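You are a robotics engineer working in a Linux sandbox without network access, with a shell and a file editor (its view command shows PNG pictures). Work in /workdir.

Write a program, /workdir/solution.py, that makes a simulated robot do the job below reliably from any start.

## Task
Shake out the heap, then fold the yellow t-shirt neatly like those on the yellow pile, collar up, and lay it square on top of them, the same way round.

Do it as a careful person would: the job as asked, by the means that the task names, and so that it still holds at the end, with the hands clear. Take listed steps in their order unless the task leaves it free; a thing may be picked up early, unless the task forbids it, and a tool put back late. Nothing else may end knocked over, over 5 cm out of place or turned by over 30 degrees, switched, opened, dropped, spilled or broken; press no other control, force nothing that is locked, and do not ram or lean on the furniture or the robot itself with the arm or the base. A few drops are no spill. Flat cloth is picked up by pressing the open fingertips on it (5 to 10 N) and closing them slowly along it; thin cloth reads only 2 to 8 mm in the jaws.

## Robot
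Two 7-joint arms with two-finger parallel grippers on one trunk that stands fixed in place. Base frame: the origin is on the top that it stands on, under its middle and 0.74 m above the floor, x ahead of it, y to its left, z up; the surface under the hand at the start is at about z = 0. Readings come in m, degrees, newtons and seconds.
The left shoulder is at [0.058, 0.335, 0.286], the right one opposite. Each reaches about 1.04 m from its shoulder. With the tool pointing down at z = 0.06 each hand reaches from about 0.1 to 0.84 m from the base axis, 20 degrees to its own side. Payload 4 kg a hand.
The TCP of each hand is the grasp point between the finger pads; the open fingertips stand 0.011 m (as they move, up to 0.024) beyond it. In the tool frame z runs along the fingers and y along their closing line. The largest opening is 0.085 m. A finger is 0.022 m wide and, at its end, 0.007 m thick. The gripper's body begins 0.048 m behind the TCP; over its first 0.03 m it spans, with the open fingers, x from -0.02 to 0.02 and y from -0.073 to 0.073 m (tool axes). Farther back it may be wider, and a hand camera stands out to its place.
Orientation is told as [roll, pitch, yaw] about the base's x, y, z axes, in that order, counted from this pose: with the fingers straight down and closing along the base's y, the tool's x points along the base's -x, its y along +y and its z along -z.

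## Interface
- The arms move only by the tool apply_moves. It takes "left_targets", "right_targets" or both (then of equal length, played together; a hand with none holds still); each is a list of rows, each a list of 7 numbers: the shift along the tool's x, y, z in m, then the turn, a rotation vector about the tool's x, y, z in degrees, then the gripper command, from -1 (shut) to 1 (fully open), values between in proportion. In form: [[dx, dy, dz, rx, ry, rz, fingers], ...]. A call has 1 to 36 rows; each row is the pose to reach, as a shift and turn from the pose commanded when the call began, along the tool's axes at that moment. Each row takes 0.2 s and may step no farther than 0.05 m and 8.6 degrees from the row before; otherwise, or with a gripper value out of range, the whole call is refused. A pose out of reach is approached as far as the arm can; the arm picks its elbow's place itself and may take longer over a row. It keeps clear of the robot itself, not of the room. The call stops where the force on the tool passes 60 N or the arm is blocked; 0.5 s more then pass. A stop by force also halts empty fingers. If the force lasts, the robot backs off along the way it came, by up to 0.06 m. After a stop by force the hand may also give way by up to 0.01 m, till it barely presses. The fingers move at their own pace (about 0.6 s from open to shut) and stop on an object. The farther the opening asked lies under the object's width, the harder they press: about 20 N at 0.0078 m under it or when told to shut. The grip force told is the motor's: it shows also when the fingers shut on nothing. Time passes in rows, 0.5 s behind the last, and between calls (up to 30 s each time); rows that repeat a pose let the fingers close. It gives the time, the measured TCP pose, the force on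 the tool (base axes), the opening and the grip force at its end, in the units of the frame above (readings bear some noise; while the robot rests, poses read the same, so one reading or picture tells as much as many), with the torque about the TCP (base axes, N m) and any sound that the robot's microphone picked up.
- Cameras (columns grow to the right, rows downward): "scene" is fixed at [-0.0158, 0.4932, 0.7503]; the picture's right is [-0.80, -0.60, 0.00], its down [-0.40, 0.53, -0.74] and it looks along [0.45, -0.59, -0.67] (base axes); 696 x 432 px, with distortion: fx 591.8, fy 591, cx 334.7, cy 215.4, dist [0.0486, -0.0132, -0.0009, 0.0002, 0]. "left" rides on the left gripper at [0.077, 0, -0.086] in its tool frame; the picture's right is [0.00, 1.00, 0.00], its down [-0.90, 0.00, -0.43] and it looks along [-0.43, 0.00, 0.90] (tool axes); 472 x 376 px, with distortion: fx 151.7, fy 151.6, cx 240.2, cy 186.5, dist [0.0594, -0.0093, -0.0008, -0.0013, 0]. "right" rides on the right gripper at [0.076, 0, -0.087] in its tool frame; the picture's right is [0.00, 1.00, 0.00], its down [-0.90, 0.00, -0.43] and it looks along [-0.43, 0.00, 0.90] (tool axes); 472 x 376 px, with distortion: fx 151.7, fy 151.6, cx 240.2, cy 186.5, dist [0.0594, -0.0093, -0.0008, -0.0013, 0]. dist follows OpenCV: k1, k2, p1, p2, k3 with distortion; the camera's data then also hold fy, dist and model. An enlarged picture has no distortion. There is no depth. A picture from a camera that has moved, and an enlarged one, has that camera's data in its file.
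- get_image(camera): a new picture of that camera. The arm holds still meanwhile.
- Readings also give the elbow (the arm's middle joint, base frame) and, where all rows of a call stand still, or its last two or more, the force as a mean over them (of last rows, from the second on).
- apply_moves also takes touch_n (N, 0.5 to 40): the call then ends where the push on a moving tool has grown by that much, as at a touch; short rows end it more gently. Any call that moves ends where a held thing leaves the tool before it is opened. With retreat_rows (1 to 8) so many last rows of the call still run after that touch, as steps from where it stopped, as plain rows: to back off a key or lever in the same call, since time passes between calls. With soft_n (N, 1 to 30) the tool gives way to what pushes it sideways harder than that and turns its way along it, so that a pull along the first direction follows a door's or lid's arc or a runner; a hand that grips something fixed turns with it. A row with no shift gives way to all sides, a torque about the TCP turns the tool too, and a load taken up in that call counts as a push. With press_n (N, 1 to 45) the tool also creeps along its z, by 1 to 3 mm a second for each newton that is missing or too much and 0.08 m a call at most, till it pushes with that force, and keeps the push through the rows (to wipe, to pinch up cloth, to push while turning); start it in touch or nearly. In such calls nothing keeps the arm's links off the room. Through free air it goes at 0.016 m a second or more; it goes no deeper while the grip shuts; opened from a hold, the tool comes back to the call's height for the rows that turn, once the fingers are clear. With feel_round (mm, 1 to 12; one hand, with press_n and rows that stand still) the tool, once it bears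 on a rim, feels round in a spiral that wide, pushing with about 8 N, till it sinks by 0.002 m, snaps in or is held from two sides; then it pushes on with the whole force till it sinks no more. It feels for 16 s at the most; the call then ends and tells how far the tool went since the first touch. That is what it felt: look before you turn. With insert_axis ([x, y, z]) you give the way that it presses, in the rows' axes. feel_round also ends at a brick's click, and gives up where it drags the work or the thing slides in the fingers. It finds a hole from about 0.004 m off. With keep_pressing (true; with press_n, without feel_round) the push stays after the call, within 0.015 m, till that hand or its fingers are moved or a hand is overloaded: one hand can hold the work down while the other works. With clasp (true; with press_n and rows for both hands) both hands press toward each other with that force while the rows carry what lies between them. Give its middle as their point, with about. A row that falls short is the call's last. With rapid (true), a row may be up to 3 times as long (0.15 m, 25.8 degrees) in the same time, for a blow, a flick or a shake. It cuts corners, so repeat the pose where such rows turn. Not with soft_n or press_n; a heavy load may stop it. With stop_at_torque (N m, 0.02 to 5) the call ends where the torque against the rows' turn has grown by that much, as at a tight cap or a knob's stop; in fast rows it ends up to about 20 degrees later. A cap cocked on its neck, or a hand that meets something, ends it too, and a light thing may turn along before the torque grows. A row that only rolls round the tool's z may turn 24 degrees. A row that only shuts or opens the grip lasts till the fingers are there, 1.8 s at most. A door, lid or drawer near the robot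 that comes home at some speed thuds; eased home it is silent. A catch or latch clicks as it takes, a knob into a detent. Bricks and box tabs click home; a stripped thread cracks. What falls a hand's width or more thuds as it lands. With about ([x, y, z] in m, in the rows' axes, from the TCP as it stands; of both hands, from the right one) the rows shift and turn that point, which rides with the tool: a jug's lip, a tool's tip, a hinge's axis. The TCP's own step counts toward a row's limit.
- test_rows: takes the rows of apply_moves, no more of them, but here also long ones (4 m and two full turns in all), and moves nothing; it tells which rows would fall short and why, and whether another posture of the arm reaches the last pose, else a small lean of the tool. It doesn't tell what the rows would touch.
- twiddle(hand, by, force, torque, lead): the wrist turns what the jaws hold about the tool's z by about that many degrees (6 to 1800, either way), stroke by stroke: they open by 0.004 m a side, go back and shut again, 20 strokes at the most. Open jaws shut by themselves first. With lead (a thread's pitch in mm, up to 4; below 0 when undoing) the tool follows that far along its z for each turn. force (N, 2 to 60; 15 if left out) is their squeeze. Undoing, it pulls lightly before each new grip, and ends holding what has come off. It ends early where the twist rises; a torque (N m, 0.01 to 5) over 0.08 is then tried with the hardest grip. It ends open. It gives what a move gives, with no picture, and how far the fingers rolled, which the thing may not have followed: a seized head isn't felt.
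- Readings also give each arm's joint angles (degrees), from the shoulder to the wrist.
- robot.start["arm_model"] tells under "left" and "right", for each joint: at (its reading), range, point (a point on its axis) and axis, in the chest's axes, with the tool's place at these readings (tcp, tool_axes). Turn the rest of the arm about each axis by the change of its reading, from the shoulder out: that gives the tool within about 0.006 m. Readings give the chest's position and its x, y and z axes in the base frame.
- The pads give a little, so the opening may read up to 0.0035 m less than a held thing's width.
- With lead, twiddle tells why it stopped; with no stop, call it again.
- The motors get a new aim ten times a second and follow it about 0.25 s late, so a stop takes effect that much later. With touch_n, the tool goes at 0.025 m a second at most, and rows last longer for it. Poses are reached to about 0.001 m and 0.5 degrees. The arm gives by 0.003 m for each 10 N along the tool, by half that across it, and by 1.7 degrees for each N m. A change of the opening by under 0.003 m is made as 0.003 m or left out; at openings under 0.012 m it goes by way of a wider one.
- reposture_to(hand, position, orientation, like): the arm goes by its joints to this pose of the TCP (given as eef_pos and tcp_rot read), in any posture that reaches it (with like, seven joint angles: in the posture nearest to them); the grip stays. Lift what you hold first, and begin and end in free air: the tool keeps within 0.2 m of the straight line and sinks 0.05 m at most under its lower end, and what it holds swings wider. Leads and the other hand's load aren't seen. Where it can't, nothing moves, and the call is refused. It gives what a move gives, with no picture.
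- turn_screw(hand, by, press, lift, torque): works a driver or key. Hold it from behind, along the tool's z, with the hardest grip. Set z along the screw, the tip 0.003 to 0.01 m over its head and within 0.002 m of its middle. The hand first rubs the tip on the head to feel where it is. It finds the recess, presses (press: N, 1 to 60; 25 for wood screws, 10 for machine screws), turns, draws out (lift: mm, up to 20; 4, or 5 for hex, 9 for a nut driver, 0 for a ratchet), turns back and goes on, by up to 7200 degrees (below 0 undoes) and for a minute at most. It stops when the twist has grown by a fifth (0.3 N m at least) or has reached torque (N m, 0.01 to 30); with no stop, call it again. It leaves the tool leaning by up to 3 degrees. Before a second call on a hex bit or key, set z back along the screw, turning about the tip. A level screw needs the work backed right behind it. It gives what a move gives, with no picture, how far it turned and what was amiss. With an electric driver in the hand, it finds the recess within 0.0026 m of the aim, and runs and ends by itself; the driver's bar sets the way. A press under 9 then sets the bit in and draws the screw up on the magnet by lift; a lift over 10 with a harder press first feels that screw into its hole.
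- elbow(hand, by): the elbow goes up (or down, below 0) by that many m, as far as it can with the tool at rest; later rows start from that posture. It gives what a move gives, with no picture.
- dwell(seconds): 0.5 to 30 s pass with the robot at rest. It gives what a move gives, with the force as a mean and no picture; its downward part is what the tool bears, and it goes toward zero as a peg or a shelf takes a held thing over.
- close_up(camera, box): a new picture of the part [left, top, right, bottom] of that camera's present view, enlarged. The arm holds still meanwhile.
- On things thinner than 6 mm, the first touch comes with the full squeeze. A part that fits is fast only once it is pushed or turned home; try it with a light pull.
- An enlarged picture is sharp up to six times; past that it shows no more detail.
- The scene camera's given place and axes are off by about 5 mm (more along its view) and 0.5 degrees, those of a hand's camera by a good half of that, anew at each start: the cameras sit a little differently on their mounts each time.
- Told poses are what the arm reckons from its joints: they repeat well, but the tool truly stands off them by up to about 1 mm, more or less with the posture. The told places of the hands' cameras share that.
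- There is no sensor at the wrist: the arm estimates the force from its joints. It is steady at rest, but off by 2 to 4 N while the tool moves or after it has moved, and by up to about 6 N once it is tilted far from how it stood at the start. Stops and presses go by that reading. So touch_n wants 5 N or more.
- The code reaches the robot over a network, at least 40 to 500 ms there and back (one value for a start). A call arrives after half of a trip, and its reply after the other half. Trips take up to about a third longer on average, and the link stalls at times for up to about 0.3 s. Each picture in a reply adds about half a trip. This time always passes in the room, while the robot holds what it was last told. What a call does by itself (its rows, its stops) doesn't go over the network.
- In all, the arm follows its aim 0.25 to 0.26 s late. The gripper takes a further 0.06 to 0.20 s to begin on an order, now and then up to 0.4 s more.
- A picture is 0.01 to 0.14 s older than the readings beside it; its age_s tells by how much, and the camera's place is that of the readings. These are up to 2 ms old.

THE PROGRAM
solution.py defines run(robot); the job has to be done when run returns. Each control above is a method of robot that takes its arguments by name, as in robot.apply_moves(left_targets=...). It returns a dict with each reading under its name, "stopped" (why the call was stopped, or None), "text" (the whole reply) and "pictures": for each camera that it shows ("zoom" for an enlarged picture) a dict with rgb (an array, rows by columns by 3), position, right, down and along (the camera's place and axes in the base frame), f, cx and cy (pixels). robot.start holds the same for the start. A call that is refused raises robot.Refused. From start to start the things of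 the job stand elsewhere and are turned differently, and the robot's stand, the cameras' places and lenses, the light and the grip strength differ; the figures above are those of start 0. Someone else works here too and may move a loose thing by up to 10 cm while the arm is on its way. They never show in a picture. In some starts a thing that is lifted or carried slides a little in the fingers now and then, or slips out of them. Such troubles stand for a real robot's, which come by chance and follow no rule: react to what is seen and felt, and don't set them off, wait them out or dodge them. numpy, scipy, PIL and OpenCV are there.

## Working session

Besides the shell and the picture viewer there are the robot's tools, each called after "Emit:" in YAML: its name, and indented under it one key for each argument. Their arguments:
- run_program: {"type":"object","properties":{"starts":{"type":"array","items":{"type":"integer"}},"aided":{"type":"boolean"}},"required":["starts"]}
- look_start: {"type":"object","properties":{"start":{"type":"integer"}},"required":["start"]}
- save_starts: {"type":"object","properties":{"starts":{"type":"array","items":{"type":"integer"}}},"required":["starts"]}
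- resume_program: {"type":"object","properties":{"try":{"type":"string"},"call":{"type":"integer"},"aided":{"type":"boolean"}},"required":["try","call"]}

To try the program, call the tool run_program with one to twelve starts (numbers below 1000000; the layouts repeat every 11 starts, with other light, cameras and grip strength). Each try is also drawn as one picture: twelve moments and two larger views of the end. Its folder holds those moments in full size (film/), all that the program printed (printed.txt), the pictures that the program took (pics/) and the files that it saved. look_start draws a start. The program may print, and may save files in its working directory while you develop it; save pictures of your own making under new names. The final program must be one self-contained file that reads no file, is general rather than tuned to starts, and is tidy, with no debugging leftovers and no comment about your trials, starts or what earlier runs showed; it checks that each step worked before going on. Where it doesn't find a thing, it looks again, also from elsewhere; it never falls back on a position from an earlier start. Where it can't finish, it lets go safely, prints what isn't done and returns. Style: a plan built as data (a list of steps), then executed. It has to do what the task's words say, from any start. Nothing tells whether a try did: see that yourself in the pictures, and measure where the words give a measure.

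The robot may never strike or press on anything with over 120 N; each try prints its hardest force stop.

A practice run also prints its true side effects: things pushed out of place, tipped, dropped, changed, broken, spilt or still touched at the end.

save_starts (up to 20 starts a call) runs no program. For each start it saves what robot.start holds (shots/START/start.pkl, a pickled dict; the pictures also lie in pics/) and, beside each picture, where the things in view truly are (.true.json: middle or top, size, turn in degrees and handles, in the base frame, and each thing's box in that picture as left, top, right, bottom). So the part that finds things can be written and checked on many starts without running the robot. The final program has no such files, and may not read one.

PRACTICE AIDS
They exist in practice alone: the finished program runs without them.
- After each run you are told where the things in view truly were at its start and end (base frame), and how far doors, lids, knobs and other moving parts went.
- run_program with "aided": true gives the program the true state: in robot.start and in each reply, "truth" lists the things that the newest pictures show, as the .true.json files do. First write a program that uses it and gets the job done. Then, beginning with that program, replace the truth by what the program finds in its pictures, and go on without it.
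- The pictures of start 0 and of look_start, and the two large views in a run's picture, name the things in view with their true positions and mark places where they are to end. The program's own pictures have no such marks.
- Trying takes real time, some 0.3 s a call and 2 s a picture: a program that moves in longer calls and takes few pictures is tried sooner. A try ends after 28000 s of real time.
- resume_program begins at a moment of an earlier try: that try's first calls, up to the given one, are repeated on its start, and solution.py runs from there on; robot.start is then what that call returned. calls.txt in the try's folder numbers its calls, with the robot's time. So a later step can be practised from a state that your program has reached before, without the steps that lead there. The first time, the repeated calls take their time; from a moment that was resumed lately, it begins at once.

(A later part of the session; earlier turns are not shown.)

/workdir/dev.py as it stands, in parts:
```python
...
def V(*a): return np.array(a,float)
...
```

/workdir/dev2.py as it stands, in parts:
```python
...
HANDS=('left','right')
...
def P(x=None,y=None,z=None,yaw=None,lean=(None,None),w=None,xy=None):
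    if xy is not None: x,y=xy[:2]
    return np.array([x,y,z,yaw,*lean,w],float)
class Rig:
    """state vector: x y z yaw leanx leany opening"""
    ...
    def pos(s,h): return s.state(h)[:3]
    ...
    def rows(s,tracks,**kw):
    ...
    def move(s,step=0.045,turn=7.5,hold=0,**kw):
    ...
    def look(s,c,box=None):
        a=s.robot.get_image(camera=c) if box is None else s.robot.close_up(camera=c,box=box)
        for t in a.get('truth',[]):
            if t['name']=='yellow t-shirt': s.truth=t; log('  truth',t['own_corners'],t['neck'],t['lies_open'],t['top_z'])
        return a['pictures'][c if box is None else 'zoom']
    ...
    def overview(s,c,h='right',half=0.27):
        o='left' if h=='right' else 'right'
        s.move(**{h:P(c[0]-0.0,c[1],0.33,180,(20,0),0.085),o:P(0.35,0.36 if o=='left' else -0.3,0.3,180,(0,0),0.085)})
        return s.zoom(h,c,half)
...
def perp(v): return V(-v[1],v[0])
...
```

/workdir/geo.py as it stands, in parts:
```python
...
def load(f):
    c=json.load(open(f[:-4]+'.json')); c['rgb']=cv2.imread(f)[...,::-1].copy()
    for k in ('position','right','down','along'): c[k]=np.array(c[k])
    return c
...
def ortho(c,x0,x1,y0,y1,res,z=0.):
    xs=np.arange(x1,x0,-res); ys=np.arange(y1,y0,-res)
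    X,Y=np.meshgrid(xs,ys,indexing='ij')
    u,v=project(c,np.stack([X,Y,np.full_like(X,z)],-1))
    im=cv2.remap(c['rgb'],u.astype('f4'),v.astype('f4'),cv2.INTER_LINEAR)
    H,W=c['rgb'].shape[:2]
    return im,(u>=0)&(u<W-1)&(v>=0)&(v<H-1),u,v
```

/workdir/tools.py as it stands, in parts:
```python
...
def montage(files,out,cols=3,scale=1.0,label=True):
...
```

```bash
cd /workdir && cat dev.py dev2.py geo.py tools.py solution.py
```

```text
import time, pickle, os, re, json
import numpy as np, cv2
from scipy.spatial.transform import Rotation as Rot, Slerp
R0=np.diag([-1.,1.,-1.])
START=int((re.findall(r'start(\d+)',os.getcwd()) or [0])[0])
def log(*a):
    with open('log.txt','a') as f: print(*a,file=f)
def rpy(r,p,y): return Rot.from_euler('xyz',[r,p,y],degrees=True).as_matrix()@R0
def V(*a): return np.array(a,float)
def project(c,P):
    d=P-c['position']; z=d@c['along']; zz=np.maximum(z,1e-3)
    x=d@c['right']/zz; y=d@c['down']/zz
    r2=x*x+y*y
    if 'dist' in c:
        k1,k2,p1,p2,_=c['dist']; r2c=np.minimum(r2,4.5); k=1+k1*r2c+k2*r2c*r2c
        x,y=x*k+2*p1*x*y+p2*(r2+2*x*x), y*k+p1*(r2+2*y*y)+2*p2*x*y
    u=c['f']*x+c['cx']; v=c.get('fy',c['f'])*y+c['cy']
    bad=(z<0.01)|(r2>4.5)
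    return np.where(bad,-99,u),np.where(bad,-99,v)
def yellow(rgb):
    h=cv2.cvtColor(rgb,cv2.COLOR_RGB2HSV)
    return (h[...,0]>=15)&(h[...,0]<=32)&(h[...,1]>120)&(h[...,2]>35)
class Rig:
    def __init__(s,robot):
        s.robot=robot; s.last=robot.start
        s.grip={h:1. if s.last[h+'_gripper_width']>0.04 else -1. for h in ('left','right')}
    def pose(s,h): return np.array(s.last[h+'_eef_pos']), rpy(*s.last[h+'_tcp_rot'])
    def width(s,h): return s.last[h+'_gripper_width']
    def rows(s,tracks,**kw):
        """tracks: hand -> list of (p,R,g), one per row"""
        n=len(next(iter(tracks.values())))
        for i in range(0,n,36):
            args={}
            for h,tr in tracks.items():
                p0,Ra=s.pose(h)
                args[h+'_targets']=[[float(v) for v in (*(Ra.T@(p-p0)),*np.degrees(Rot.from_matrix(Ra.T@R).as_rotvec()),g)] for p,R,g in tr[i:i+36]]
                s.grip[h]=tr[i:i+36][-1][2]
            t=time.time()
            s.last=s.robot.apply_moves(**args,**kw)
            extra=[l for l in s.last['text'].split('\n') if not re.match(r'(time_s|left|right|chest)',l)]
            log('  rows',min(36,n-i),kw,'real',round(time.time()-t,1),'t',s.last['time_s'],s.last['stopped'],extra,[(h[0],s.last[h+'_eef_pos'],'err',round(float(np.linalg.norm(s.pose(h)[0]-tracks[h][i:i+36][-1][0])),3),s.last[h+'_wrist_force'],s.last[h+'_gripper_width']) for h in tracks])
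            if s.last['stopped']: break
        return s.last
    def move(s,step=0.045,turn=8,hold=0,**kw):
        """left/right: list of waypoints (p,R,g); None keeps"""
        ways={h:kw.pop(h) for h in ('left','right') if h in kw}
        ways={h:[w] if isinstance(w,tuple) else w for h,w in ways.items()}
        cur={h:(*s.pose(h),s.grip[h]) for h in ways}; tracks={h:[] for h in ways}
        for k in range(len(next(iter(ways.values())))):
            goal={h:tuple(c if g is None else (np.array(g,float) if i<2 else g) for i,(c,g) in enumerate(zip(cur[h],ways[h][k]))) for h in ways}
            n=1
            for h in ways:
                n=max(n,int(np.ceil(np.linalg.norm(goal[h][0]-cur[h][0])/step)),int(np.ceil(np.degrees(Rot.from_matrix(cur[h][1].T@goal[h][1]).magnitude())/turn)))
            for h in ways:
                (p0,Ra,g0),(p,R,g)=cur[h],goal[h]; rv=Rot.from_matrix(Ra.T@R).as_rotvec()
                tracks[h]+=[(p0+(p-p0)*j/n,Ra@Rot.from_rotvec(rv*j/n).as_matrix(),g) for j in range(1,n+1)]
            cur=goal
        for h in ways: tracks[h]+=[tracks[h][-1]]*hold
        return s.rows(tracks,**kw)
    def look(s,c,box=None):
        a=s.robot.get_image(camera=c) if box is None else s.robot.close_up(camera=c,box=box)
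        s.truth=None
        for t in a.get('truth',[]):
            if t['name']=='yellow t-shirt': s.truth=t; log('  truth',t['own_corners'],t['neck'],t['lies_open'],t['top_z'])
        return a['pictures'][c if box is None else 'zoom']
    def pinch(s,spots,opening=0.04,force=7,slow=5,z0=0.03):
        """spots: hand -> (xy,yaw)"""
        g=opening/0.085*2-1
        s.move(**{h:[(V(*xy,0.10),rpy(0,0,yaw),g),(V(*xy,z0),None,g)] for h,(xy,yaw) in spots.items()})
        for h in spots:
            p,R=s.pose(h)
            s.rows({h:[(p,R,g)]*6+[(p,R,g+(-1-g)*j/slow) for j in range(1,slow+1)]+[(p,R,-1)]*2},press_n=force)
    def shake(s,hands,amp,n=3):
        tr={}
        for h in hands:
            p,R=s.pose(h); g=s.grip[h]
            tr[h]=[(p+amp*k,R,g) for k in [1,0]*n+[0]]
        s.rows(tr,rapid=True)
def cloth_points(c,x0,x1,y0,y1,res=0.002,z=0.003):
    X,Y=np.meshgrid(np.arange(x0,x1,res),np.arange(y0,y1,res),indexing='ij')
    u,v=project(c,np.stack([X,Y,np.full_like(X,z)],-1))
    m=yellow(cv2.remap(c['rgb'],u.astype('f4'),v.astype('f4'),cv2.INTER_LINEAR)).astype('u1')
    m=cv2.morphologyEx(m,cv2.MORPH_OPEN,np.ones((3,3)))
    n,lab,st,_=cv2.connectedComponentsWithStats(m)
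    k=1+np.argmax(st[1:,4])
    return np.stack([X[lab==k],Y[lab==k]],-1)
RUN=int((re.findall(r'runs/(\d+)_',os.getcwd()) or [0])[0])
def unit(v): return v/np.linalg.norm(v)
def stretch(r,limit=7,step=0.006):
    for k in range(14):
        a,b=r.pose('left')[0],r.pose('right')[0]; u=unit(a-b)
        r.move(left=(a+u*step,None,-1),right=(b-u*step,None,-1),hold=1)
        f=(V(*r.last['right_wrist_force'])-V(*r.last['left_wrist_force']))@u
        log('span',np.linalg.norm(a-b)+2*step,f)
        if f>limit: break
    return np.linalg.norm(r.pose('left')[0]-r.pose('right')[0])
import time, pickle, os, re, json
from collections import namedtuple
import numpy as np, cv2
from scipy.spatial.transform import Rotation as Rot
from dev import log, V, unit, project, yellow, rpy, START, RUN, R0
HANDS=('left','right')
BASE={'left':V(0.06,0.33),'right':V(0.06,-0.33)}
def frame(yaw,lean):
    return (Rot.from_rotvec([lean[1],-lean[0],0],degrees=True)*Rot.from_euler('z',yaw,degrees=True)).as_matrix()@R0
def heading(h,p): 
    d=np.array(p[:2])-BASE[h]; return np.degrees(np.arctan2(d[1],d[0]))
def G(w): return float(np.clip(w/0.0425-1,-1,1))
def P(x=None,y=None,z=None,yaw=None,lean=(None,None),w=None,xy=None):
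    if xy is not None: x,y=xy[:2]
    return np.array([x,y,z,yaw,*lean,w],float)
class Rig:
    """state vector: x y z yaw leanx leany opening"""
    def __init__(s,robot):
        s.robot=robot; s.last=robot.start
        s.open={h:s.last[h+'_gripper_width'] if s.last[h+'_gripper_width']>0.025 else 0. for h in HANDS}
    def state(s,h):
        p=V(*s.last[h+'_eef_pos']); R=rpy(*s.last[h+'_tcp_rot']); z=R[:,2]
        lean=z[:2]/max(np.linalg.norm(z[:2]),1e-9)*np.degrees(np.arccos(np.clip(-z[2],-1,1)))
        M=frame(0,lean).T@R; yaw=-np.degrees(np.arctan2(M[1,0],M[0,0]))
        j7=s.last[h+'_joint angles'][6]
        near=heading(h,p-0.31*z)+180+(-j7 if h=='left' else j7)
        return V(*p,near+(yaw-near+180)%360-180,*lean,s.open[h])
    def pos(s,h): return s.state(h)[:3]
    def width(s,h): return s.last[h+'_gripper_width']
    def rows(s,tracks,**kw):
        n=len(next(iter(tracks.values()))); i=0
        while i<n:
            now={h:s.state(h) for h in tracks}
            j=i+1
            while j<min(n,i+36) and all(abs(tracks[h][j][3]-now[h][3])<150 for h in tracks): j+=1
            args={}
            for h,tr in tracks.items():
                Ra=frame(now[h][3],now[h][4:6])
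                args[h+'_targets']=[[float(v) for v in (*(Ra.T@(q[:3]-now[h][:3])),*np.degrees(Rot.from_matrix(Ra.T@frame(q[3],q[4:6])).as_rotvec()),G(q[6]))] for q in tr[i:j]]
                s.open[h]=tr[j-1][6]
            s.last=s.robot.apply_moves(**args,**kw)
            extra=[l for l in s.last['text'].split('\n') if not re.match(r'(time_s|left|right|chest)',l)]
            log('  rows',j-i,kw or '','t',s.last['time_s'],extra or '',*[f"{h[0]} {np.round(s.state(h)[:3],3)} yaw {s.state(h)[3]:.0f} err {np.linalg.norm(s.pos(h)-tracks[h][j-1][:3]):.3f} F{s.last[h+'_wrist_force']} w {s.width(h)} J{[round(v) for v in s.last[h+'_joint angles']]} e{s.last[h+'_elbow'][2]:.2f} |" for h in tracks])
            if s.last['stopped']: break
            i=j
        return s.last
    def move(s,step=0.045,turn=7.5,hold=0,**kw):
        ways={h:kw.pop(h) for h in HANDS if h in kw}
        ways={h:w if isinstance(w,list) else [w] for h,w in ways.items()}
        if kw.get('rapid'): step,turn=step*2.5,turn*2.5
        cur={h:s.state(h) for h in ways}; tracks={h:[] for h in ways}
        for k in range(len(next(iter(ways.values())))):
            goal={h:np.where(np.isnan(ways[h][k]),cur[h],ways[h][k]) for h in ways}
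            n=max([1]+[int(np.ceil(max(np.linalg.norm((goal[h]-cur[h])[:3])/step,np.linalg.norm((goal[h]-cur[h])[3:6])/turn))) for h in ways])
            for h in ways:
                for j in range(1,n+1):
                    q=cur[h]+(goal[h]-cur[h])*j/n; q[6]=goal[h][6]; tracks[h].append(q)
            cur=goal
        for h in ways: tracks[h]+=[tracks[h][-1]]*hold
        return s.rows(tracks,**kw)
    def look(s,c,box=None):
        a=s.robot.get_image(camera=c) if box is None else s.robot.close_up(camera=c,box=box)
        for t in a.get('truth',[]):
            if t['name']=='yellow t-shirt': s.truth=t; log('  truth',t['own_corners'],t['neck'],t['lies_open'],t['top_z'])
        return a['pictures'][c if box is None else 'zoom']
    def pinch(s,spots,opening=0.04,force=7,slow=4,z0=0.03,over=0.10):
        s.move(**{h:[P(xy=xy,z=over,yaw=yaw,lean=(0,0),w=opening),P(z=z0)] for h,(xy,yaw) in spots.items()})
        tr={}
        for h in spots:
            q=s.state(h); tr[h]=[V(*q[:6],w) for w in [opening]*5+[opening*(1-j/slow) for j in range(1,slow+1)]+[0,0]]
        s.rows(tr,press_n=force)
    def shake(s,hands,amp,n=3):
        s.rows({h:[s.state(h)+V(*amp,0,0,0,0)*k for k in [1,0]*n+[0]] for h in hands},rapid=True)
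    def stretch(r,limit=7,step=0.006):
        for k in range(14):
            a,b=r.pos('left'),r.pos('right'); u=unit(a-b)
            r.move(left=P(*(a+u*step)),right=P(*(b-u*step)),hold=1)
            f=(V(*r.last['right_wrist_force'])-V(*r.last['left_wrist_force']))@u
            log('span',round(np.linalg.norm(r.pos('left')-r.pos('right')),3),round(f,1))
            if f>limit: break
        return np.linalg.norm(r.pos('left')-r.pos('right'))
    def release(s,hands,w=0.035,up=0.08):
        s.move(**{h:[P(w=w),P(),P(),P(z=s.pos(h)[2]+up)] for h in hands})
    def overview(s,c,h='right',half=0.27):
        o='left' if h=='right' else 'right'
        s.move(**{h:P(c[0]-0.0,c[1],0.33,180,(20,0),0.085),o:P(0.35,0.36 if o=='left' else -0.3,0.3,180,(0,0),0.085)})
        return s.zoom(h,c,half)
    def zoom(s,h,c,half):
        cam=s.look(h)
        u,v=project(cam,V(*[[c[0]+a*half*0.8,c[1]+b*half,0] for a in(-1,1) for b in(-1,1)]))
        return s.look(h,[int(max(0,u.min())),int(max(0,v.min())),int(min(472,u.max())),int(min(376,v.max()))])
def perp(v): return V(-v[1],v[0])
def ang(v): return np.degrees(np.arctan2(v[1],v[0]))
def edge_pinch(r,spots,bite=0.022,gap=0.010,force=6,z0=0.03,lean=0):
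    """spots: hand -> (edge xy, outward normal, yaw); the inner finger stays where it lands. returns grip xy"""
    w=bite+gap
    r.move(**{h:[P(xy=e+n*(gap-bite)/2,z=0.09,yaw=yaw,lean=-n*lean,w=w),P(z=z0)] for h,(e,n,yaw) in spots.items()})
    tr={}
    for h,(e,n,yaw) in spots.items():
        q=r.state(h); tr[h]=[]
        for f in [0]*4+[.25,.5,.75,1,1,1]:
            t=q.copy(); t[:2]-=n*f*(w-0.004)/2; t[6]=w*(1-f); tr[h].append(t)
    r.rows(tr,press_n=force)
def arc(r,goals,zend,height,n=10,lean=None,rest=2):
    tr={}
    for h,g in goals.items():
        q=r.state(h); tr[h]=[]; d=g-q[:2]
        for k in range(1,n+1):
            a=np.pi*k/n; f=(1-np.cos(a))/2; t=q.copy(); t[:2]+=d*f
            t[2]=q[2]+(zend-q[2])*f+height*np.linalg.norm(d)/2*np.sin(a)
            if lean is not None: t[4:6]=q[4:6]+(-unit(d)*lean-q[4:6])*k/n
            tr[h].append(t)
        tr[h]+=[tr[h][-1]]*rest
    r.rows(tr)
import json, cv2, numpy as np
def load(f):
    c=json.load(open(f[:-4]+'.json')); c['rgb']=cv2.imread(f)[...,::-1].copy()
    for k in ('position','right','down','along'): c[k]=np.array(c[k])
    return c
def project(c,P):
    d=P-c['position']; z=d@c['along']; zz=np.maximum(z,1e-3)
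    x=d@c['right']/zz; y=d@c['down']/zz
    r2=x*x+y*y
    if 'dist' in c:
        k1,k2,p1,p2,_=c['dist']; r2c=np.minimum(r2,4.5); k=1+k1*r2c+k2*r2c*r2c
        x,y=x*k+2*p1*x*y+p2*(r2+2*x*x), y*k+p1*(r2+2*y*y)+2*p2*x*y
    u=c['f']*x+c['cx']; v=c.get('fy',c['f'])*y+c['cy']
    bad=(z<0.01)|(r2>4.5)
    return np.where(bad,-99,u),np.where(bad,-99,v)
def ortho(c,x0,x1,y0,y1,res,z=0.):
    xs=np.arange(x1,x0,-res); ys=np.arange(y1,y0,-res)
    X,Y=np.meshgrid(xs,ys,indexing='ij')
    u,v=project(c,np.stack([X,Y,np.full_like(X,z)],-1))
    im=cv2.remap(c['rgb'],u.astype('f4'),v.astype('f4'),cv2.INTER_LINEAR)
    H,W=c['rgb'].shape[:2]
    return im,(u>=0)&(u<W-1)&(v>=0)&(v<H-1),u,v
import sys, cv2, numpy as np, glob
def montage(files,out,cols=3,scale=1.0,label=True):
    ims=[cv2.imread(f) if isinstance(f,str) else f for f in files]
    ims=[cv2.resize(i,None,fx=scale,fy=scale,interpolation=cv2.INTER_AREA if scale<1 else cv2.INTER_CUBIC) for i in ims]
    H=max(i.shape[0] for i in ims); W=max(i.shape[1] for i in ims)
    rows=(len(ims)+cols-1)//cols
    g=np.zeros((rows*H,min(cols,len(ims))*W,3),np.uint8)
    for k,i in enumerate(ims):
        y,x=k//cols*H,k%cols*W
        g[y:y+i.shape[0],x:x+i.shape[1]]=i
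        if label and isinstance(files[k],str):
            p=files[k].split('/'); t=p[-1][:-4]
            if label=='run': t=[q for q in p if 'start' in q][0]+' '+t
            cv2.putText(g,t,(x+3,y+13),0,0.45,(0,0,0),3); cv2.putText(g,t,(x+3,y+13),0,0.45,(255,255,255),1)
    cv2.imwrite(out,g)
if __name__=='__main__':
    out,cols,scale=sys.argv[1],int(sys.argv[2]),float(sys.argv[3])
    fs=sys.argv[4:]
    montage(fs,out,cols,scale,'run' if len({f.split('/')[1] for f in fs})>1 and fs[0].startswith('runs') else True)
import sys; sys.path.insert(0,'/workdir')
from dev2 import *
def pinch2(r,spots,bite=0.028,gap=0.006,force=7,z0=0.03,still=0.5):
    w=bite+gap
    r.move(**{h:[P(xy=e+n*(gap-bite)/2,z=0.09,yaw=yaw,lean=(0,0),w=w),P(z=z0)] for h,(e,n,yaw) in spots.items()})
    tr={}
    for h,(e,n,yaw) in spots.items():
        q=r.state(h); tr[h]=[]
        for f in [0]*4+[.25,.5,.75,1,1,1]:
            t=q.copy(); t[:2]-=still*n*f*(w-0.004)/2; t[6]=w*(1-f); tr[h].append(t)
    r.rows(tr,press_n=force)
def run(robot):
    r=Rig(robot)
    Y=-0.035
    u=unit(V(0.383,-0.009)); v=perp(u); O=V(0.245,-0.031)
    S=lambda a,b:O+u*a+v*b
    r.move(left=P(0.53,0.15,0.2,90,(0,0)),right=P(0.5,-0.15,0.2,270,(0,0)))
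    r.pinch({'left':(V(0.525,0.149),90),'right':(V(0.51,-0.222),270)},opening=0.034)
    r.move(left=[P(z=0.045),P(xy=S(0.275,0.22),z=0.033)],right=[P(z=0.045),P(xy=S(0.275,-0.22),z=0.033)],step=0.02,hold=1)
    r.move(left=[P(w=0.034),P(),P(z=0.1),P(0.5,0.15,0.2)],right=[P(w=0.034),P(),P(z=0.1),P(0.5,-0.15,0.2)])
    r.overview(V(0.44,Y),half=0.27)
    tips=sorted([V(*p[:2]) for p in r.truth['own_corners'][2:]],key=lambda p:-p[1])
    F=0.088
    for s,near,far,tip in ((1,'left','right',tips[0]),(-1,'left','right',tips[1])):
        e=tip-u*0.025-v*s*0.006
        r.move(**{near:P(xy=S(0.015,s*0.147),z=0.15,yaw=180,lean=(0,0)),far:P(xy=e-v*s*0.03,z=0.15,yaw=180,lean=(0,0))})
        pinch2(r,{near:(S(0.016 if s>0 else 0.03,s*0.146),v*s,180),far:(e,v*s,180)})
        goals={}
        for h in HANDS:
            p=r.pos(h)[:2]; d=(p-O)@v*s-F-0.004
            goals[h]=p-v*s*(2*d)
        arc(r,goals,0.034,0.9)
        r.move(**{h:[P(xy=r.pos(h)[:2]-v*s*0.013,w=0.03),P(),P(xy=r.pos(h)[:2]-v*s*0.035,z=0.04),P(z=0.12)] for h in HANDS})
    r.overview(V(0.42,Y),half=0.25)
    r.move(left=P(xy=S(0,0.1),z=0.15,yaw=270,lean=(0,0)),right=P(xy=S(0,-0.1),z=0.15,yaw=90,lean=(0,0)))
    pinch2(r,{'left':(S(0,0.068),-u,270),'right':(S(0.005,-0.068),-u,90)})
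    goals={}
    for h in HANDS:
        p=r.pos(h)[:2]; d=0.18-(p-O)@u
        goals[h]=p+u*(2*d-0.02)
    arc(r,goals,0.042,0.8,n=14)
    r.move(**{h:[P(xy=r.pos(h)[:2]+u*0.013,w=0.03),P(),P(xy=r.pos(h)[:2]+u*0.035,z=0.05),P(z=0.12)] for h in HANDS})
    r.overview(V(0.48,Y),half=0.18)
    r.move(left=P(xy=S(0.35,0.1),z=0.15,yaw=270,lean=(0,0)),right=P(xy=S(0.35,-0.1),z=0.15,yaw=90,lean=(0,0)))
    pinch2(r,{'left':(S(0.365,0.07),u,270),'right':(S(0.365,-0.07),u,90)},bite=0.04,gap=0.012,z0=0.036,force=9,still=0.3)
    d=-V(np.cos(np.radians(31)),np.sin(np.radians(31))); C=V(0.373,0.265); n=-perp(d)
    both=lambda ways:{h:[P(xy=c+(nn*0.07)*k,z=z,yaw=y0+dy) for c,nn,z,dy in ways] for h,k,y0 in (('left',1,270),('right',-1,90))}
    r.move(**both([(S(0.32,0),v,0.12,0),(S(0.22,0),v,0.24,0),(S(0.2,0),v,0.29,0),(C-d*0.11,n,0.29,31)]),hold=3)
    r.look('scene')
    r.move(**both([(C-d*0.11,n,0.235,31),(C,n,0.17,31),(C+d*0.05,n,0.11,31),(C+d*0.075,n,0.08,31)]),step=0.025)
    r.look('scene')
    r.move(**{h:[P(w=0.05),P(),P(),P(z=0.2)] for h in HANDS})
    r.overview(C,'left',0.19)
    r.look('scene')
```

```bash
cd /workdir && ls shots/0 shots/0/pics runs && python3 tools.py tmp/m.png 3 0.8 shots/{0,1,2,3,6,7}/pics/000_scene.png; cat shots/7/pics/000_scene.true.json | head -c 2500
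```

```text
runs:
002_start1
003_start0
004_start0
004_start1
004_start2
004_start3
004_start7
004_start9
005_start10
005_start18
005_start19
005_start21
005_start7
005_start8
006_start7
007_start7
008_start7
009_start7
010_start7
011_start7
012_start7
013_start7

shots/0:
pics
start.pkl

shots/0/pics:
000_left.json
000_left.png
000_left.true.json
000_right.json
000_right.png
000_right.true.json
000_scene.json
000_scene.png
000_scene.true.json
{"time_s": 0.0, "things": [{"name": "yellow t-shirt", "centre": [0.243, -0.181, 0.03], "corners": [[0.304, -0.274, 0.002], [0.304, -0.12, 0.005], [0.168, -0.138, 0.016], [0.159, -0.226, 0.004]], "top_z": 0.098, "own_corners": [[0.262, -0.237, 0.002], [0.196, -0.246, 0.002], [0.163, -0.185, 0.002], [0.27, -0.156, 0.001]], "lies_open": 0.2, "neck": [0.191, -0.183, 0.038], "box": [389, 328, 498, 439]}, {"name": "folded yellow t-shirt", "centre": [0.373, 0.265, 0.03], "size": [0.18, 0.199, 0.02], "yaw": -59.0, "tilt": 0, "foot_top_z": [0.02, 0.041], "box": [275, 139, 381, 217]}, {"name": "folded yellow t-shirt", "centre": [0.364, 0.265, 0.01], "size": [0.18, 0.199, 0.02], "yaw": -62.0, "tilt": 0, "foot_top_z": [-0.002, 0.022], "box": [272, 171, 378, 226]}]}
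```

View /workdir/tmp/m.png

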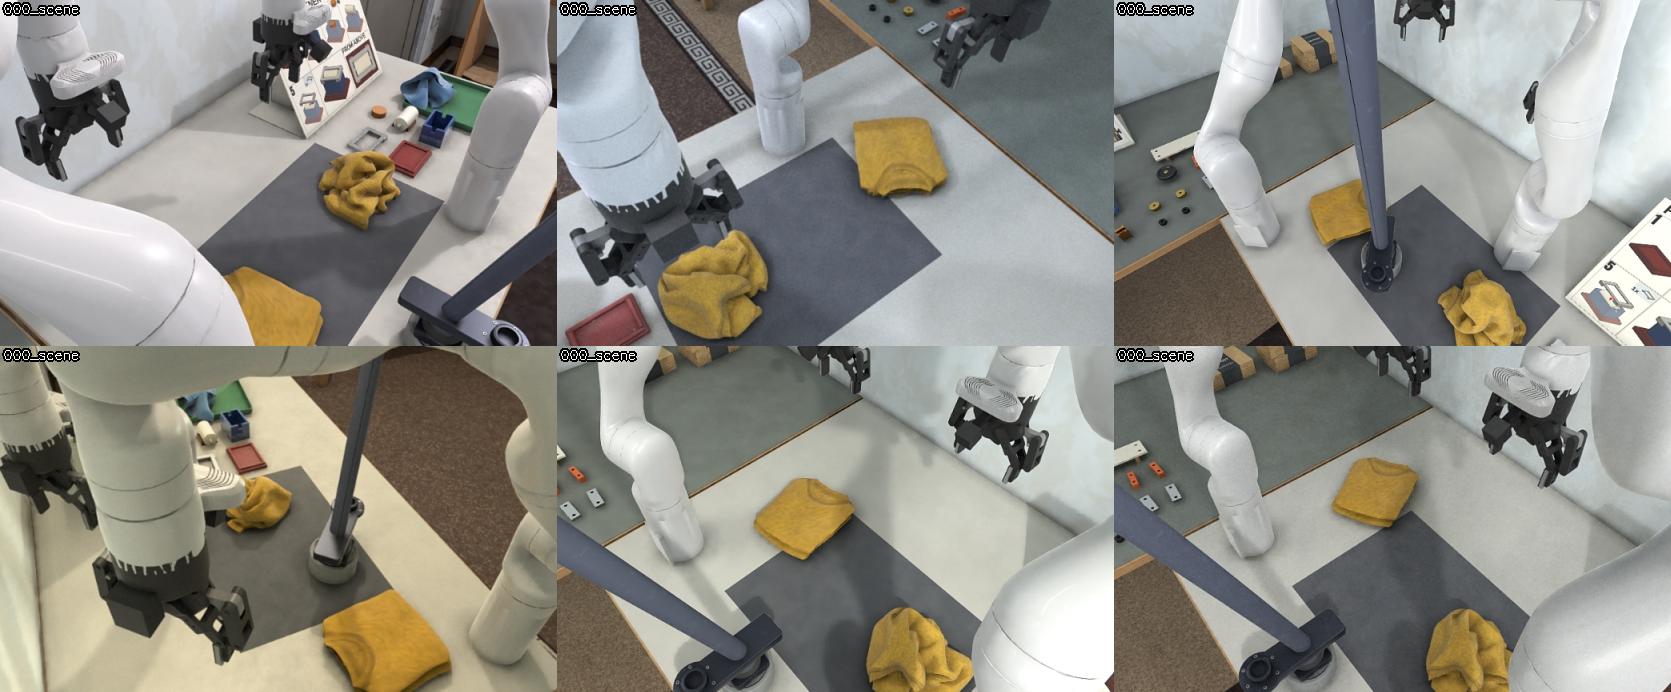

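```bash
cd /workdir && ls runs/011_start7/pics runs/012_start7/pics runs/013_start7/pics | grep -v json | tr '\n' ' '; python3 tools.py tmp/m.png 4 0.9 runs/011_start7/pics/{093,109}_*.png runs/012_start7/pics/*zoom*.png runs/013_start7/pics/*zoom*.png
```

```text
runs/011_start7/pics: 073_zoom.png 074_right.png 087_scene.png 092_right.png 093_zoom.png 103_scene.png 108_right.png 109_zoom.png 110_right.png 111_zoom.png  runs/012_start7/pics: 114_zoom.png 122_right.png 123_zoom.png 131_right.png 132_zoom.png 141_right.png 142_zoom.png 149_scene.png 151_scene.png 154_left.png 155_zoom.png 156_scene.png  runs/013_start7/pics: 115_zoom.png 123_right.png 124_zoom.png 139_right.png 140_zoom.png 148_right.png 149_zoom.png 155_scene.png 157_scene.png 160_left.png 161_zoom.png 162_scene.png 
```

View /workdir/tmp/m.png

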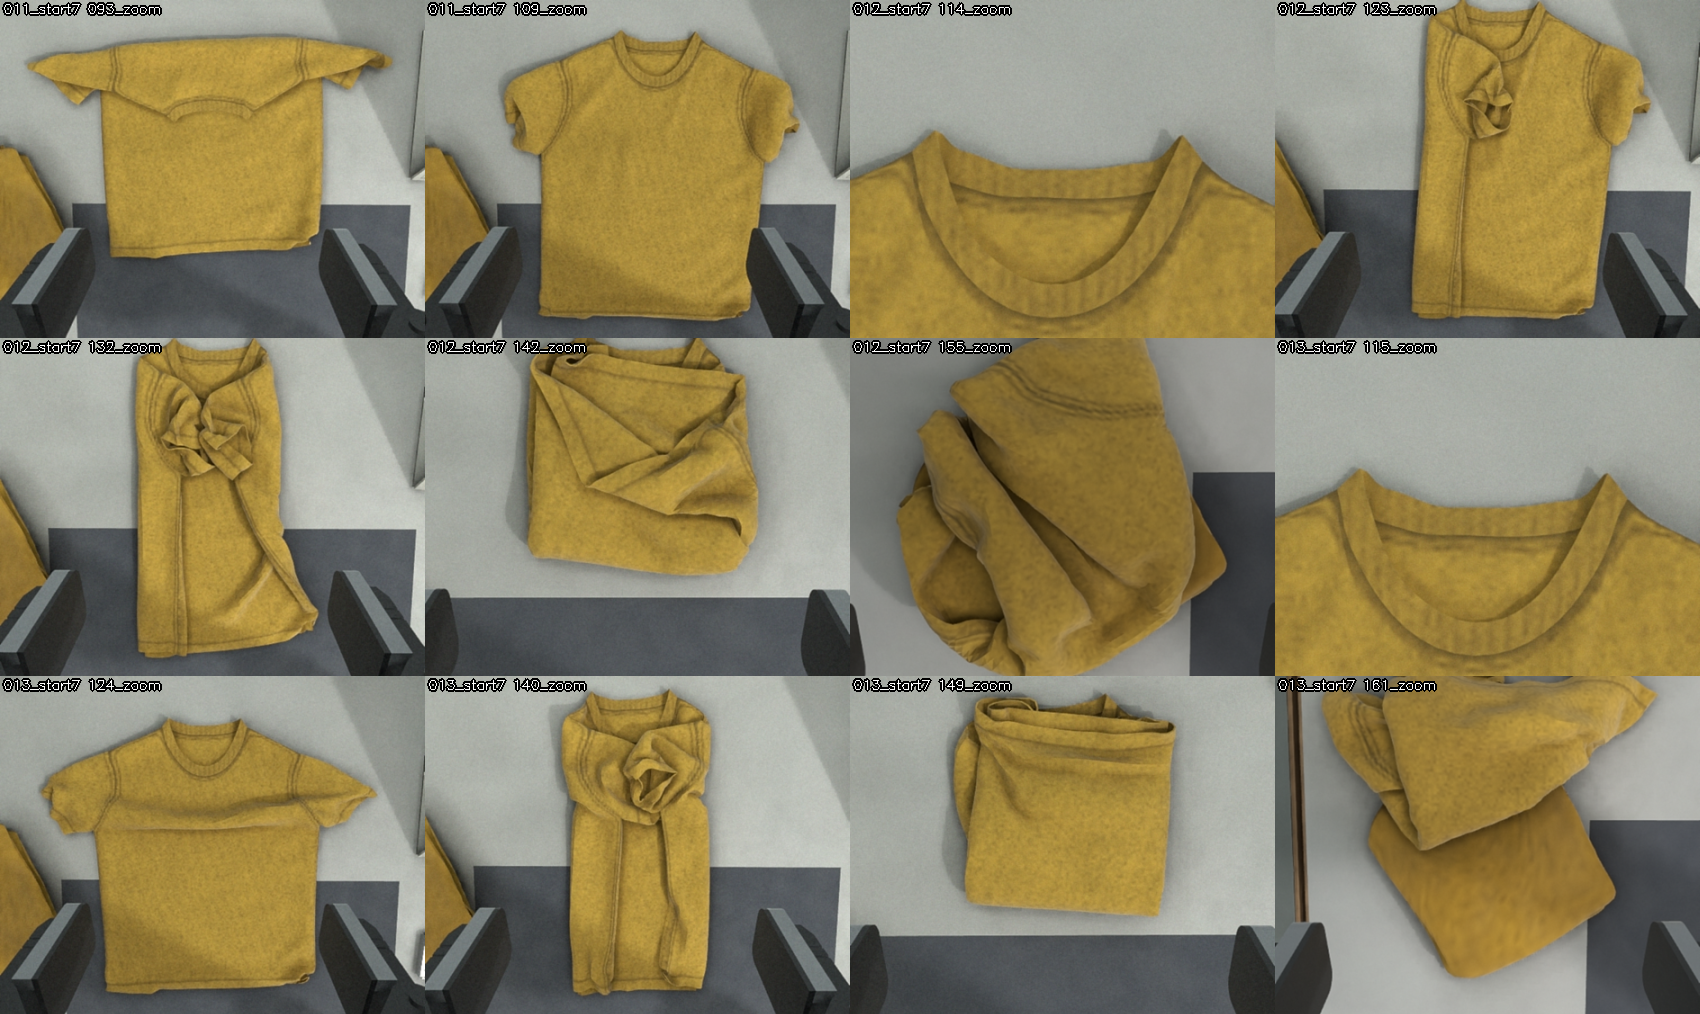

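```bash
cd /workdir && tail -32 runs/013_start7/calls.txt | cut -c1-150; cat > show.py <<'E'
import sys, cv2, numpy as np
from geo import *
def grid(c,x0,x1,y0,y1,res,z=0.003,step=0.05):
    im,ok,u,v=ortho(c,x0,x1,y0,y1,res,z); im=im[...,::-1].copy()
    for x in np.arange(np.ceil(x0/step)*step,x1,step):
        r=int((x1-x)/res); im[r,::6]=(255,0,0); cv2.putText(im,f'{x:.2f}',(1,r),0,0.35,(0,0,255),1)
    for y in np.arange(np.ceil(y0/step)*step,y1,step):
        r=int((y1-y)/res); im[::6,min(r,im.shape[1]-1)]=(255,0,0); cv2.putText(im,f'{y:.2f}',(r-12,10),0,0.35,(0,0,255),1)
    return im
if __name__=='__main__':
    b=list(map(float,sys.argv[1:7]))
    from tools import montage
    montage([grid(load(f),*b) for f in sys.argv[7:]],'tmp/m.png',3)
E
python3 show.py 0.2 0.7 -0.22 0.15 0.0008 0.01 runs/013_start7/pics/140_zoom.png runs/013_start7/pics/149_zoom.png
```

```text
95 214.9 s apply_moves
96 217.6 s apply_moves
97 221.5 s apply_moves
98 223.3 s apply_moves
99 225.0 s apply_moves
100 226.6 s apply_moves
101 229.3 s apply_moves
102 232.4 s apply_moves
103 234.2 s apply_moves
104 237.1 s apply_moves
105 237.3 s get_image
106 237.6 s close_up
107 242.7 s apply_moves
108 244.2 s apply_moves
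109 246.9 s apply_moves
110 251.5 s apply_moves
111 253.4 s apply_moves
112 257.4 s apply_moves
113 257.6 s get_image
114 257.9 s close_up
115 261.5 s apply_moves
116 263.0 s apply_moves
117 265.7 s apply_moves
118 270.6 s apply_moves
119 270.9 s get_image
120 276.5 s apply_moves
121 276.7 s get_image
122 280.1 s apply_moves
123 284.2 s apply_moves
124 284.4 s get_image
125 284.8 s close_up
126 285.1 s get_image
```

View /workdir/tmp/m.png

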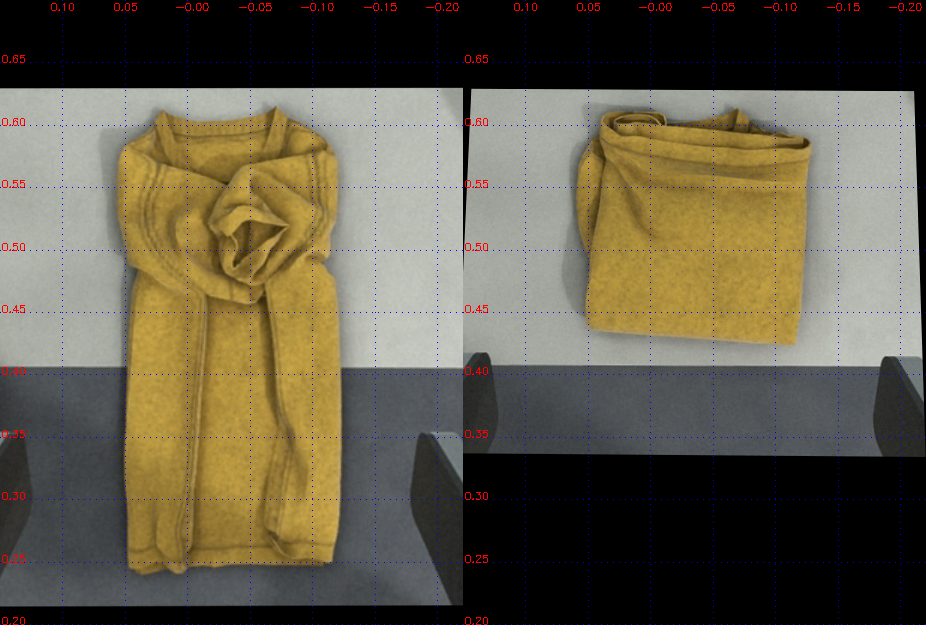

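```bash
cd /workdir && cat >> dev2.py <<'E'
def tip(w): 
    s=-0.103+w/2/0.057; return 0.024+0.057*(np.sqrt(1-s*s)-0.9947)
def scoop(r,spots,w=0.05,gap=0.008,lean=18,share=0.6,force=7,z=0.002):
    """spots: hand -> (edge xy, outward normal, yaw); outer fingertip rides on the table"""
    sl,cl=np.sin(np.radians(lean)),np.cos(np.radians(lean))
    def at(e,n,yaw,o,out,dz=0):
        return V(*(e+n*(out+tip(o)*sl-o/2*cl)),z+dz+tip(o)*cl+(o/2+0.007)*sl,yaw,*(-n*lean),o)
    r.move(**{h:[at(*s,w,gap,0.06),at(*s,w,gap,0.002)] for h,s in spots.items()})
    tr={h:[at(*s,w*(1-f),gap-share*f*w) for f in [0]*4+[.2,.4,.6,.8,1,1,1]] for h,s in spots.items()}
    r.rows(tr,press_n=force)
E
cat > solution.py <<'E'
import sys; sys.path.insert(0,'/workdir')
from dev2 import *
def run(robot):
    r=Rig(robot)
    u=V(1,0); v=V(0,1)
    r.move(left=P(0.58,0.06,0.15,270,(0,0)),right=P(0.58,-0.13,0.15,90,(0,0)))
    scoop(r,{'left':(V(0.607,0.025),u,270),'right':(V(0.597,-0.10),u,90)},w=0.055,lean=18)
    d=-V(np.cos(np.radians(31)),np.sin(np.radians(31))); C=V(0.373,0.265); n=-perp(d)
    both=lambda ways:{h:[P(xy=c+(nn*0.066)*k,z=z,yaw=y0+dy,lean=l*(k<0)) for c,nn,z,dy,l in ways] for h,k,y0 in (('left',1,270),('right',-1,90))}
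    O=V(0,0); L=V(4,14)
    r.move(**both([(V(0.55,-0.037),v,0.12,0,O),(V(0.46,-0.037),v,0.24,0,O),(V(0.44,-0.037),v,0.29,0,O),(C+d*0.11,n,0.29,31,L)]),hold=3)
    r.look('scene')
    r.move(**both([(C+d*0.11,n,0.235,31,L),(C,n,0.17,31,L),(C-d*0.05,n,0.11,31,L),(C-d*0.075,n,0.08,31,L)]),step=0.025)
    r.look('scene')
    r.move(**{h:[P(w=0.05),P(),P(),P(xy=r.pos(h)[:2]-d*0.02,z=0.2)] for h in HANDS})
    r.overview(C,'left',0.19)
    r.look('scene')
    # second part: nothing
E
echo ok
```

```text
ok
```

Emit:
resume_program:
  try: "013_start7"
  call: 114
  aided: true

```text
start 7: the program ran to its end; ended at 285 s after 12 calls; force stops 0; side effects: none; picture: runs/014_start7/film.png
truly, at the start (base frame, m): yellow t-shirt middle [0.243, -0.181, 0.03], its own corners (two of the hem, then the upper outer ends) [[0.262, -0.237, 0.002], [0.196, -0.246, 0.002], [0.163, -0.185, 0.002], [0.27, -0.156, 0.001]], the middle of its top edge [0.191, -0.183, 0.038], 20% lying open; folded yellow t-shirt middle [0.373, 0.265, 0.03], turned -59.0 degrees; folded yellow t-shirt middle [0.364, 0.265, 0.01], turned -62.0 degrees
truly, at the end (base frame, m): yellow t-shirt middle [0.384, 0.266, 0.054], its own corners (two of the hem, then the upper outer ends) [[0.445, 0.343, 0.053], [0.482, 0.286, 0.054], [0.405, 0.277, 0.068], [0.403, 0.246, 0.053]], the middle of its top edge [0.447, 0.332, 0.042], 28% lying open; folded yellow t-shirt middle [0.373, 0.265, 0.03], turned -59.0 degrees; steel collar middle [0.298, -0.37, 0.006], turned -94.0 degrees; folded yellow t-shirt middle [0.364, 0.265, 0.01], turned -62.0 degrees; moistener foot middle [0.188, -0.37, 0.008], turned -90.0 degrees; felt wick middle [0.333, -0.5, 0.009], turned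 -90.0 degrees; white roller middle [0.256, -0.501, 0.022], turned 0.0 degrees; moistener leaflet middle [0.528, -0.522, 0.133], turned -91.0 degrees; roller chock middle [0.258, -0.501, 0.006], turned -90.0 degrees; blue well middle [0.173, -0.5, 0.026], turned -87.0 degrees
```

```bash
cd /workdir && cut -c1-330 runs/014_start7/log.txt; python3 tools.py tmp/m.png 2 1 $(ls runs/014_start7/pics/*.png | tail -5 | grep -v left)
```

```text
  rows 13  t 261.6  l [0.579 0.06  0.15 ] yaw 270 err 0.001 F[-0.6, -1.5, 1.8] w 0.0853 J[56, 59, 69, 70, -54, 84, -84] e0.50 | r [ 0.58  -0.129  0.149] yaw 90 err 0.001 F[-0.8, 1.0, -0.8] w 0.0847 J[37, 44, 31, 76, -23, 66, -94] e0.59 |
  rows 5  t 263.5  l [0.596 0.025 0.034] yaw 270 err 0.001 F[0.3, -1.9, 2.1] w 0.0551 J[39, 77, 57, 36, -58, 100, -99] e0.38 | r [ 0.585 -0.1    0.034] yaw 90 err 0.001 F[-0.9, 0.5, -0.7] w 0.0547 J[30, 66, 25, 53, -27, 84, -97] e0.46 |
  rows 11 {'press_n': 7} t 267.1  l [0.588 0.023 0.027] yaw 270 err 0.002 F[4.4, 0.3, 7.5] w 0.0068 J[40, 77, 56, 40, -58, 98, -98] e0.38 | r [ 0.579 -0.099  0.029] yaw 90 err 0.003 F[-2.8, -0.6, 10.1] w 0.0068 J[30, 65, 25, 54, -28, 83, -97] e0.46 |
  rows 19  t 272.5  l [0.245 0.266 0.289] yaw 301 err 0.002 F[1.1, -2.8, 0.1] w 0.0065 J[118, 32, 139, 123, -20, 83, -93] e0.64 | r [0.311 0.15  0.282] yaw 121 err 0.008 F[-0.8, 0.9, -0.7] w 0.0061 J[75, 24, 22, 84, -15, 60, -108] e0.67 |
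  truth [[0.273, 0.243, 0.288], [0.305, 0.173, 0.286], [0.272, 0.203, 0.215], [0.303, 0.193, 0.193]] [0.276, 0.228, 0.272] 0.1 0.293
  rows 15  t 276.5  l [0.403 0.36  0.079] yaw 301 err 0.001 F[-0.1, -2.5, 0.6] w 0.0065 J[35, 37, 58, 125, -47, 44, -66] e0.62 | r [0.471 0.247 0.08 ] yaw 121 err 0.000 F[-1.4, -0.3, 2.0] w 0.0061 J[59, 57, 17, 59, -24, 54, -98] e0.51 |
  truth [[0.432, 0.338, 0.079], [0.466, 0.27, 0.084], [0.407, 0.278, 0.065], [0.404, 0.246, 0.053]] [0.436, 0.323, 0.063] 0.24 0.087
  rows 6  t 279.9  l [0.42 0.37 0.2 ] yaw 301 err 0.001 F[1.6, -1.6, 1.3] w 0.0503 J[46, 27, 73, 113, -29, 62, -81] e0.66 | r [0.488 0.257 0.2  ] yaw 121 err 0.001 F[-0.6, 0.8, -0.8] w 0.0503 J[57, 55, 19, 42, -22, 72, -102] e0.53 |
  rows 17  t 284.0  l [0.373 0.264 0.331] yaw 180 err 0.001 F[1.3, -0.9, -1.2] w 0.0853 J[81, -22, 43, 117, 30, 65, -48] e0.68 | r [ 0.349 -0.3    0.299] yaw 180 err 0.002 F[-0.4, 0.3, -0.8] w 0.0853 J[27, -2, 21, 110, 0, 72, -6] e0.71 |
  truth [[0.445, 0.343, 0.053], [0.482, 0.286, 0.054], [0.405, 0.277, 0.068], [0.403, 0.246, 0.053]] [0.447, 0.332, 0.042] 0.28 0.076
  truth [[0.445, 0.343, 0.053], [0.482, 0.286, 0.054], [0.405, 0.277, 0.068], [0.403, 0.246, 0.053]] [0.447, 0.332, 0.042] 0.28 0.076
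  truth [[0.445, 0.343, 0.053], [0.482, 0.286, 0.054], [0.405, 0.277, 0.068], [0.403, 0.246, 0.053]] [0.447, 0.332, 0.042] 0.28 0.076
```

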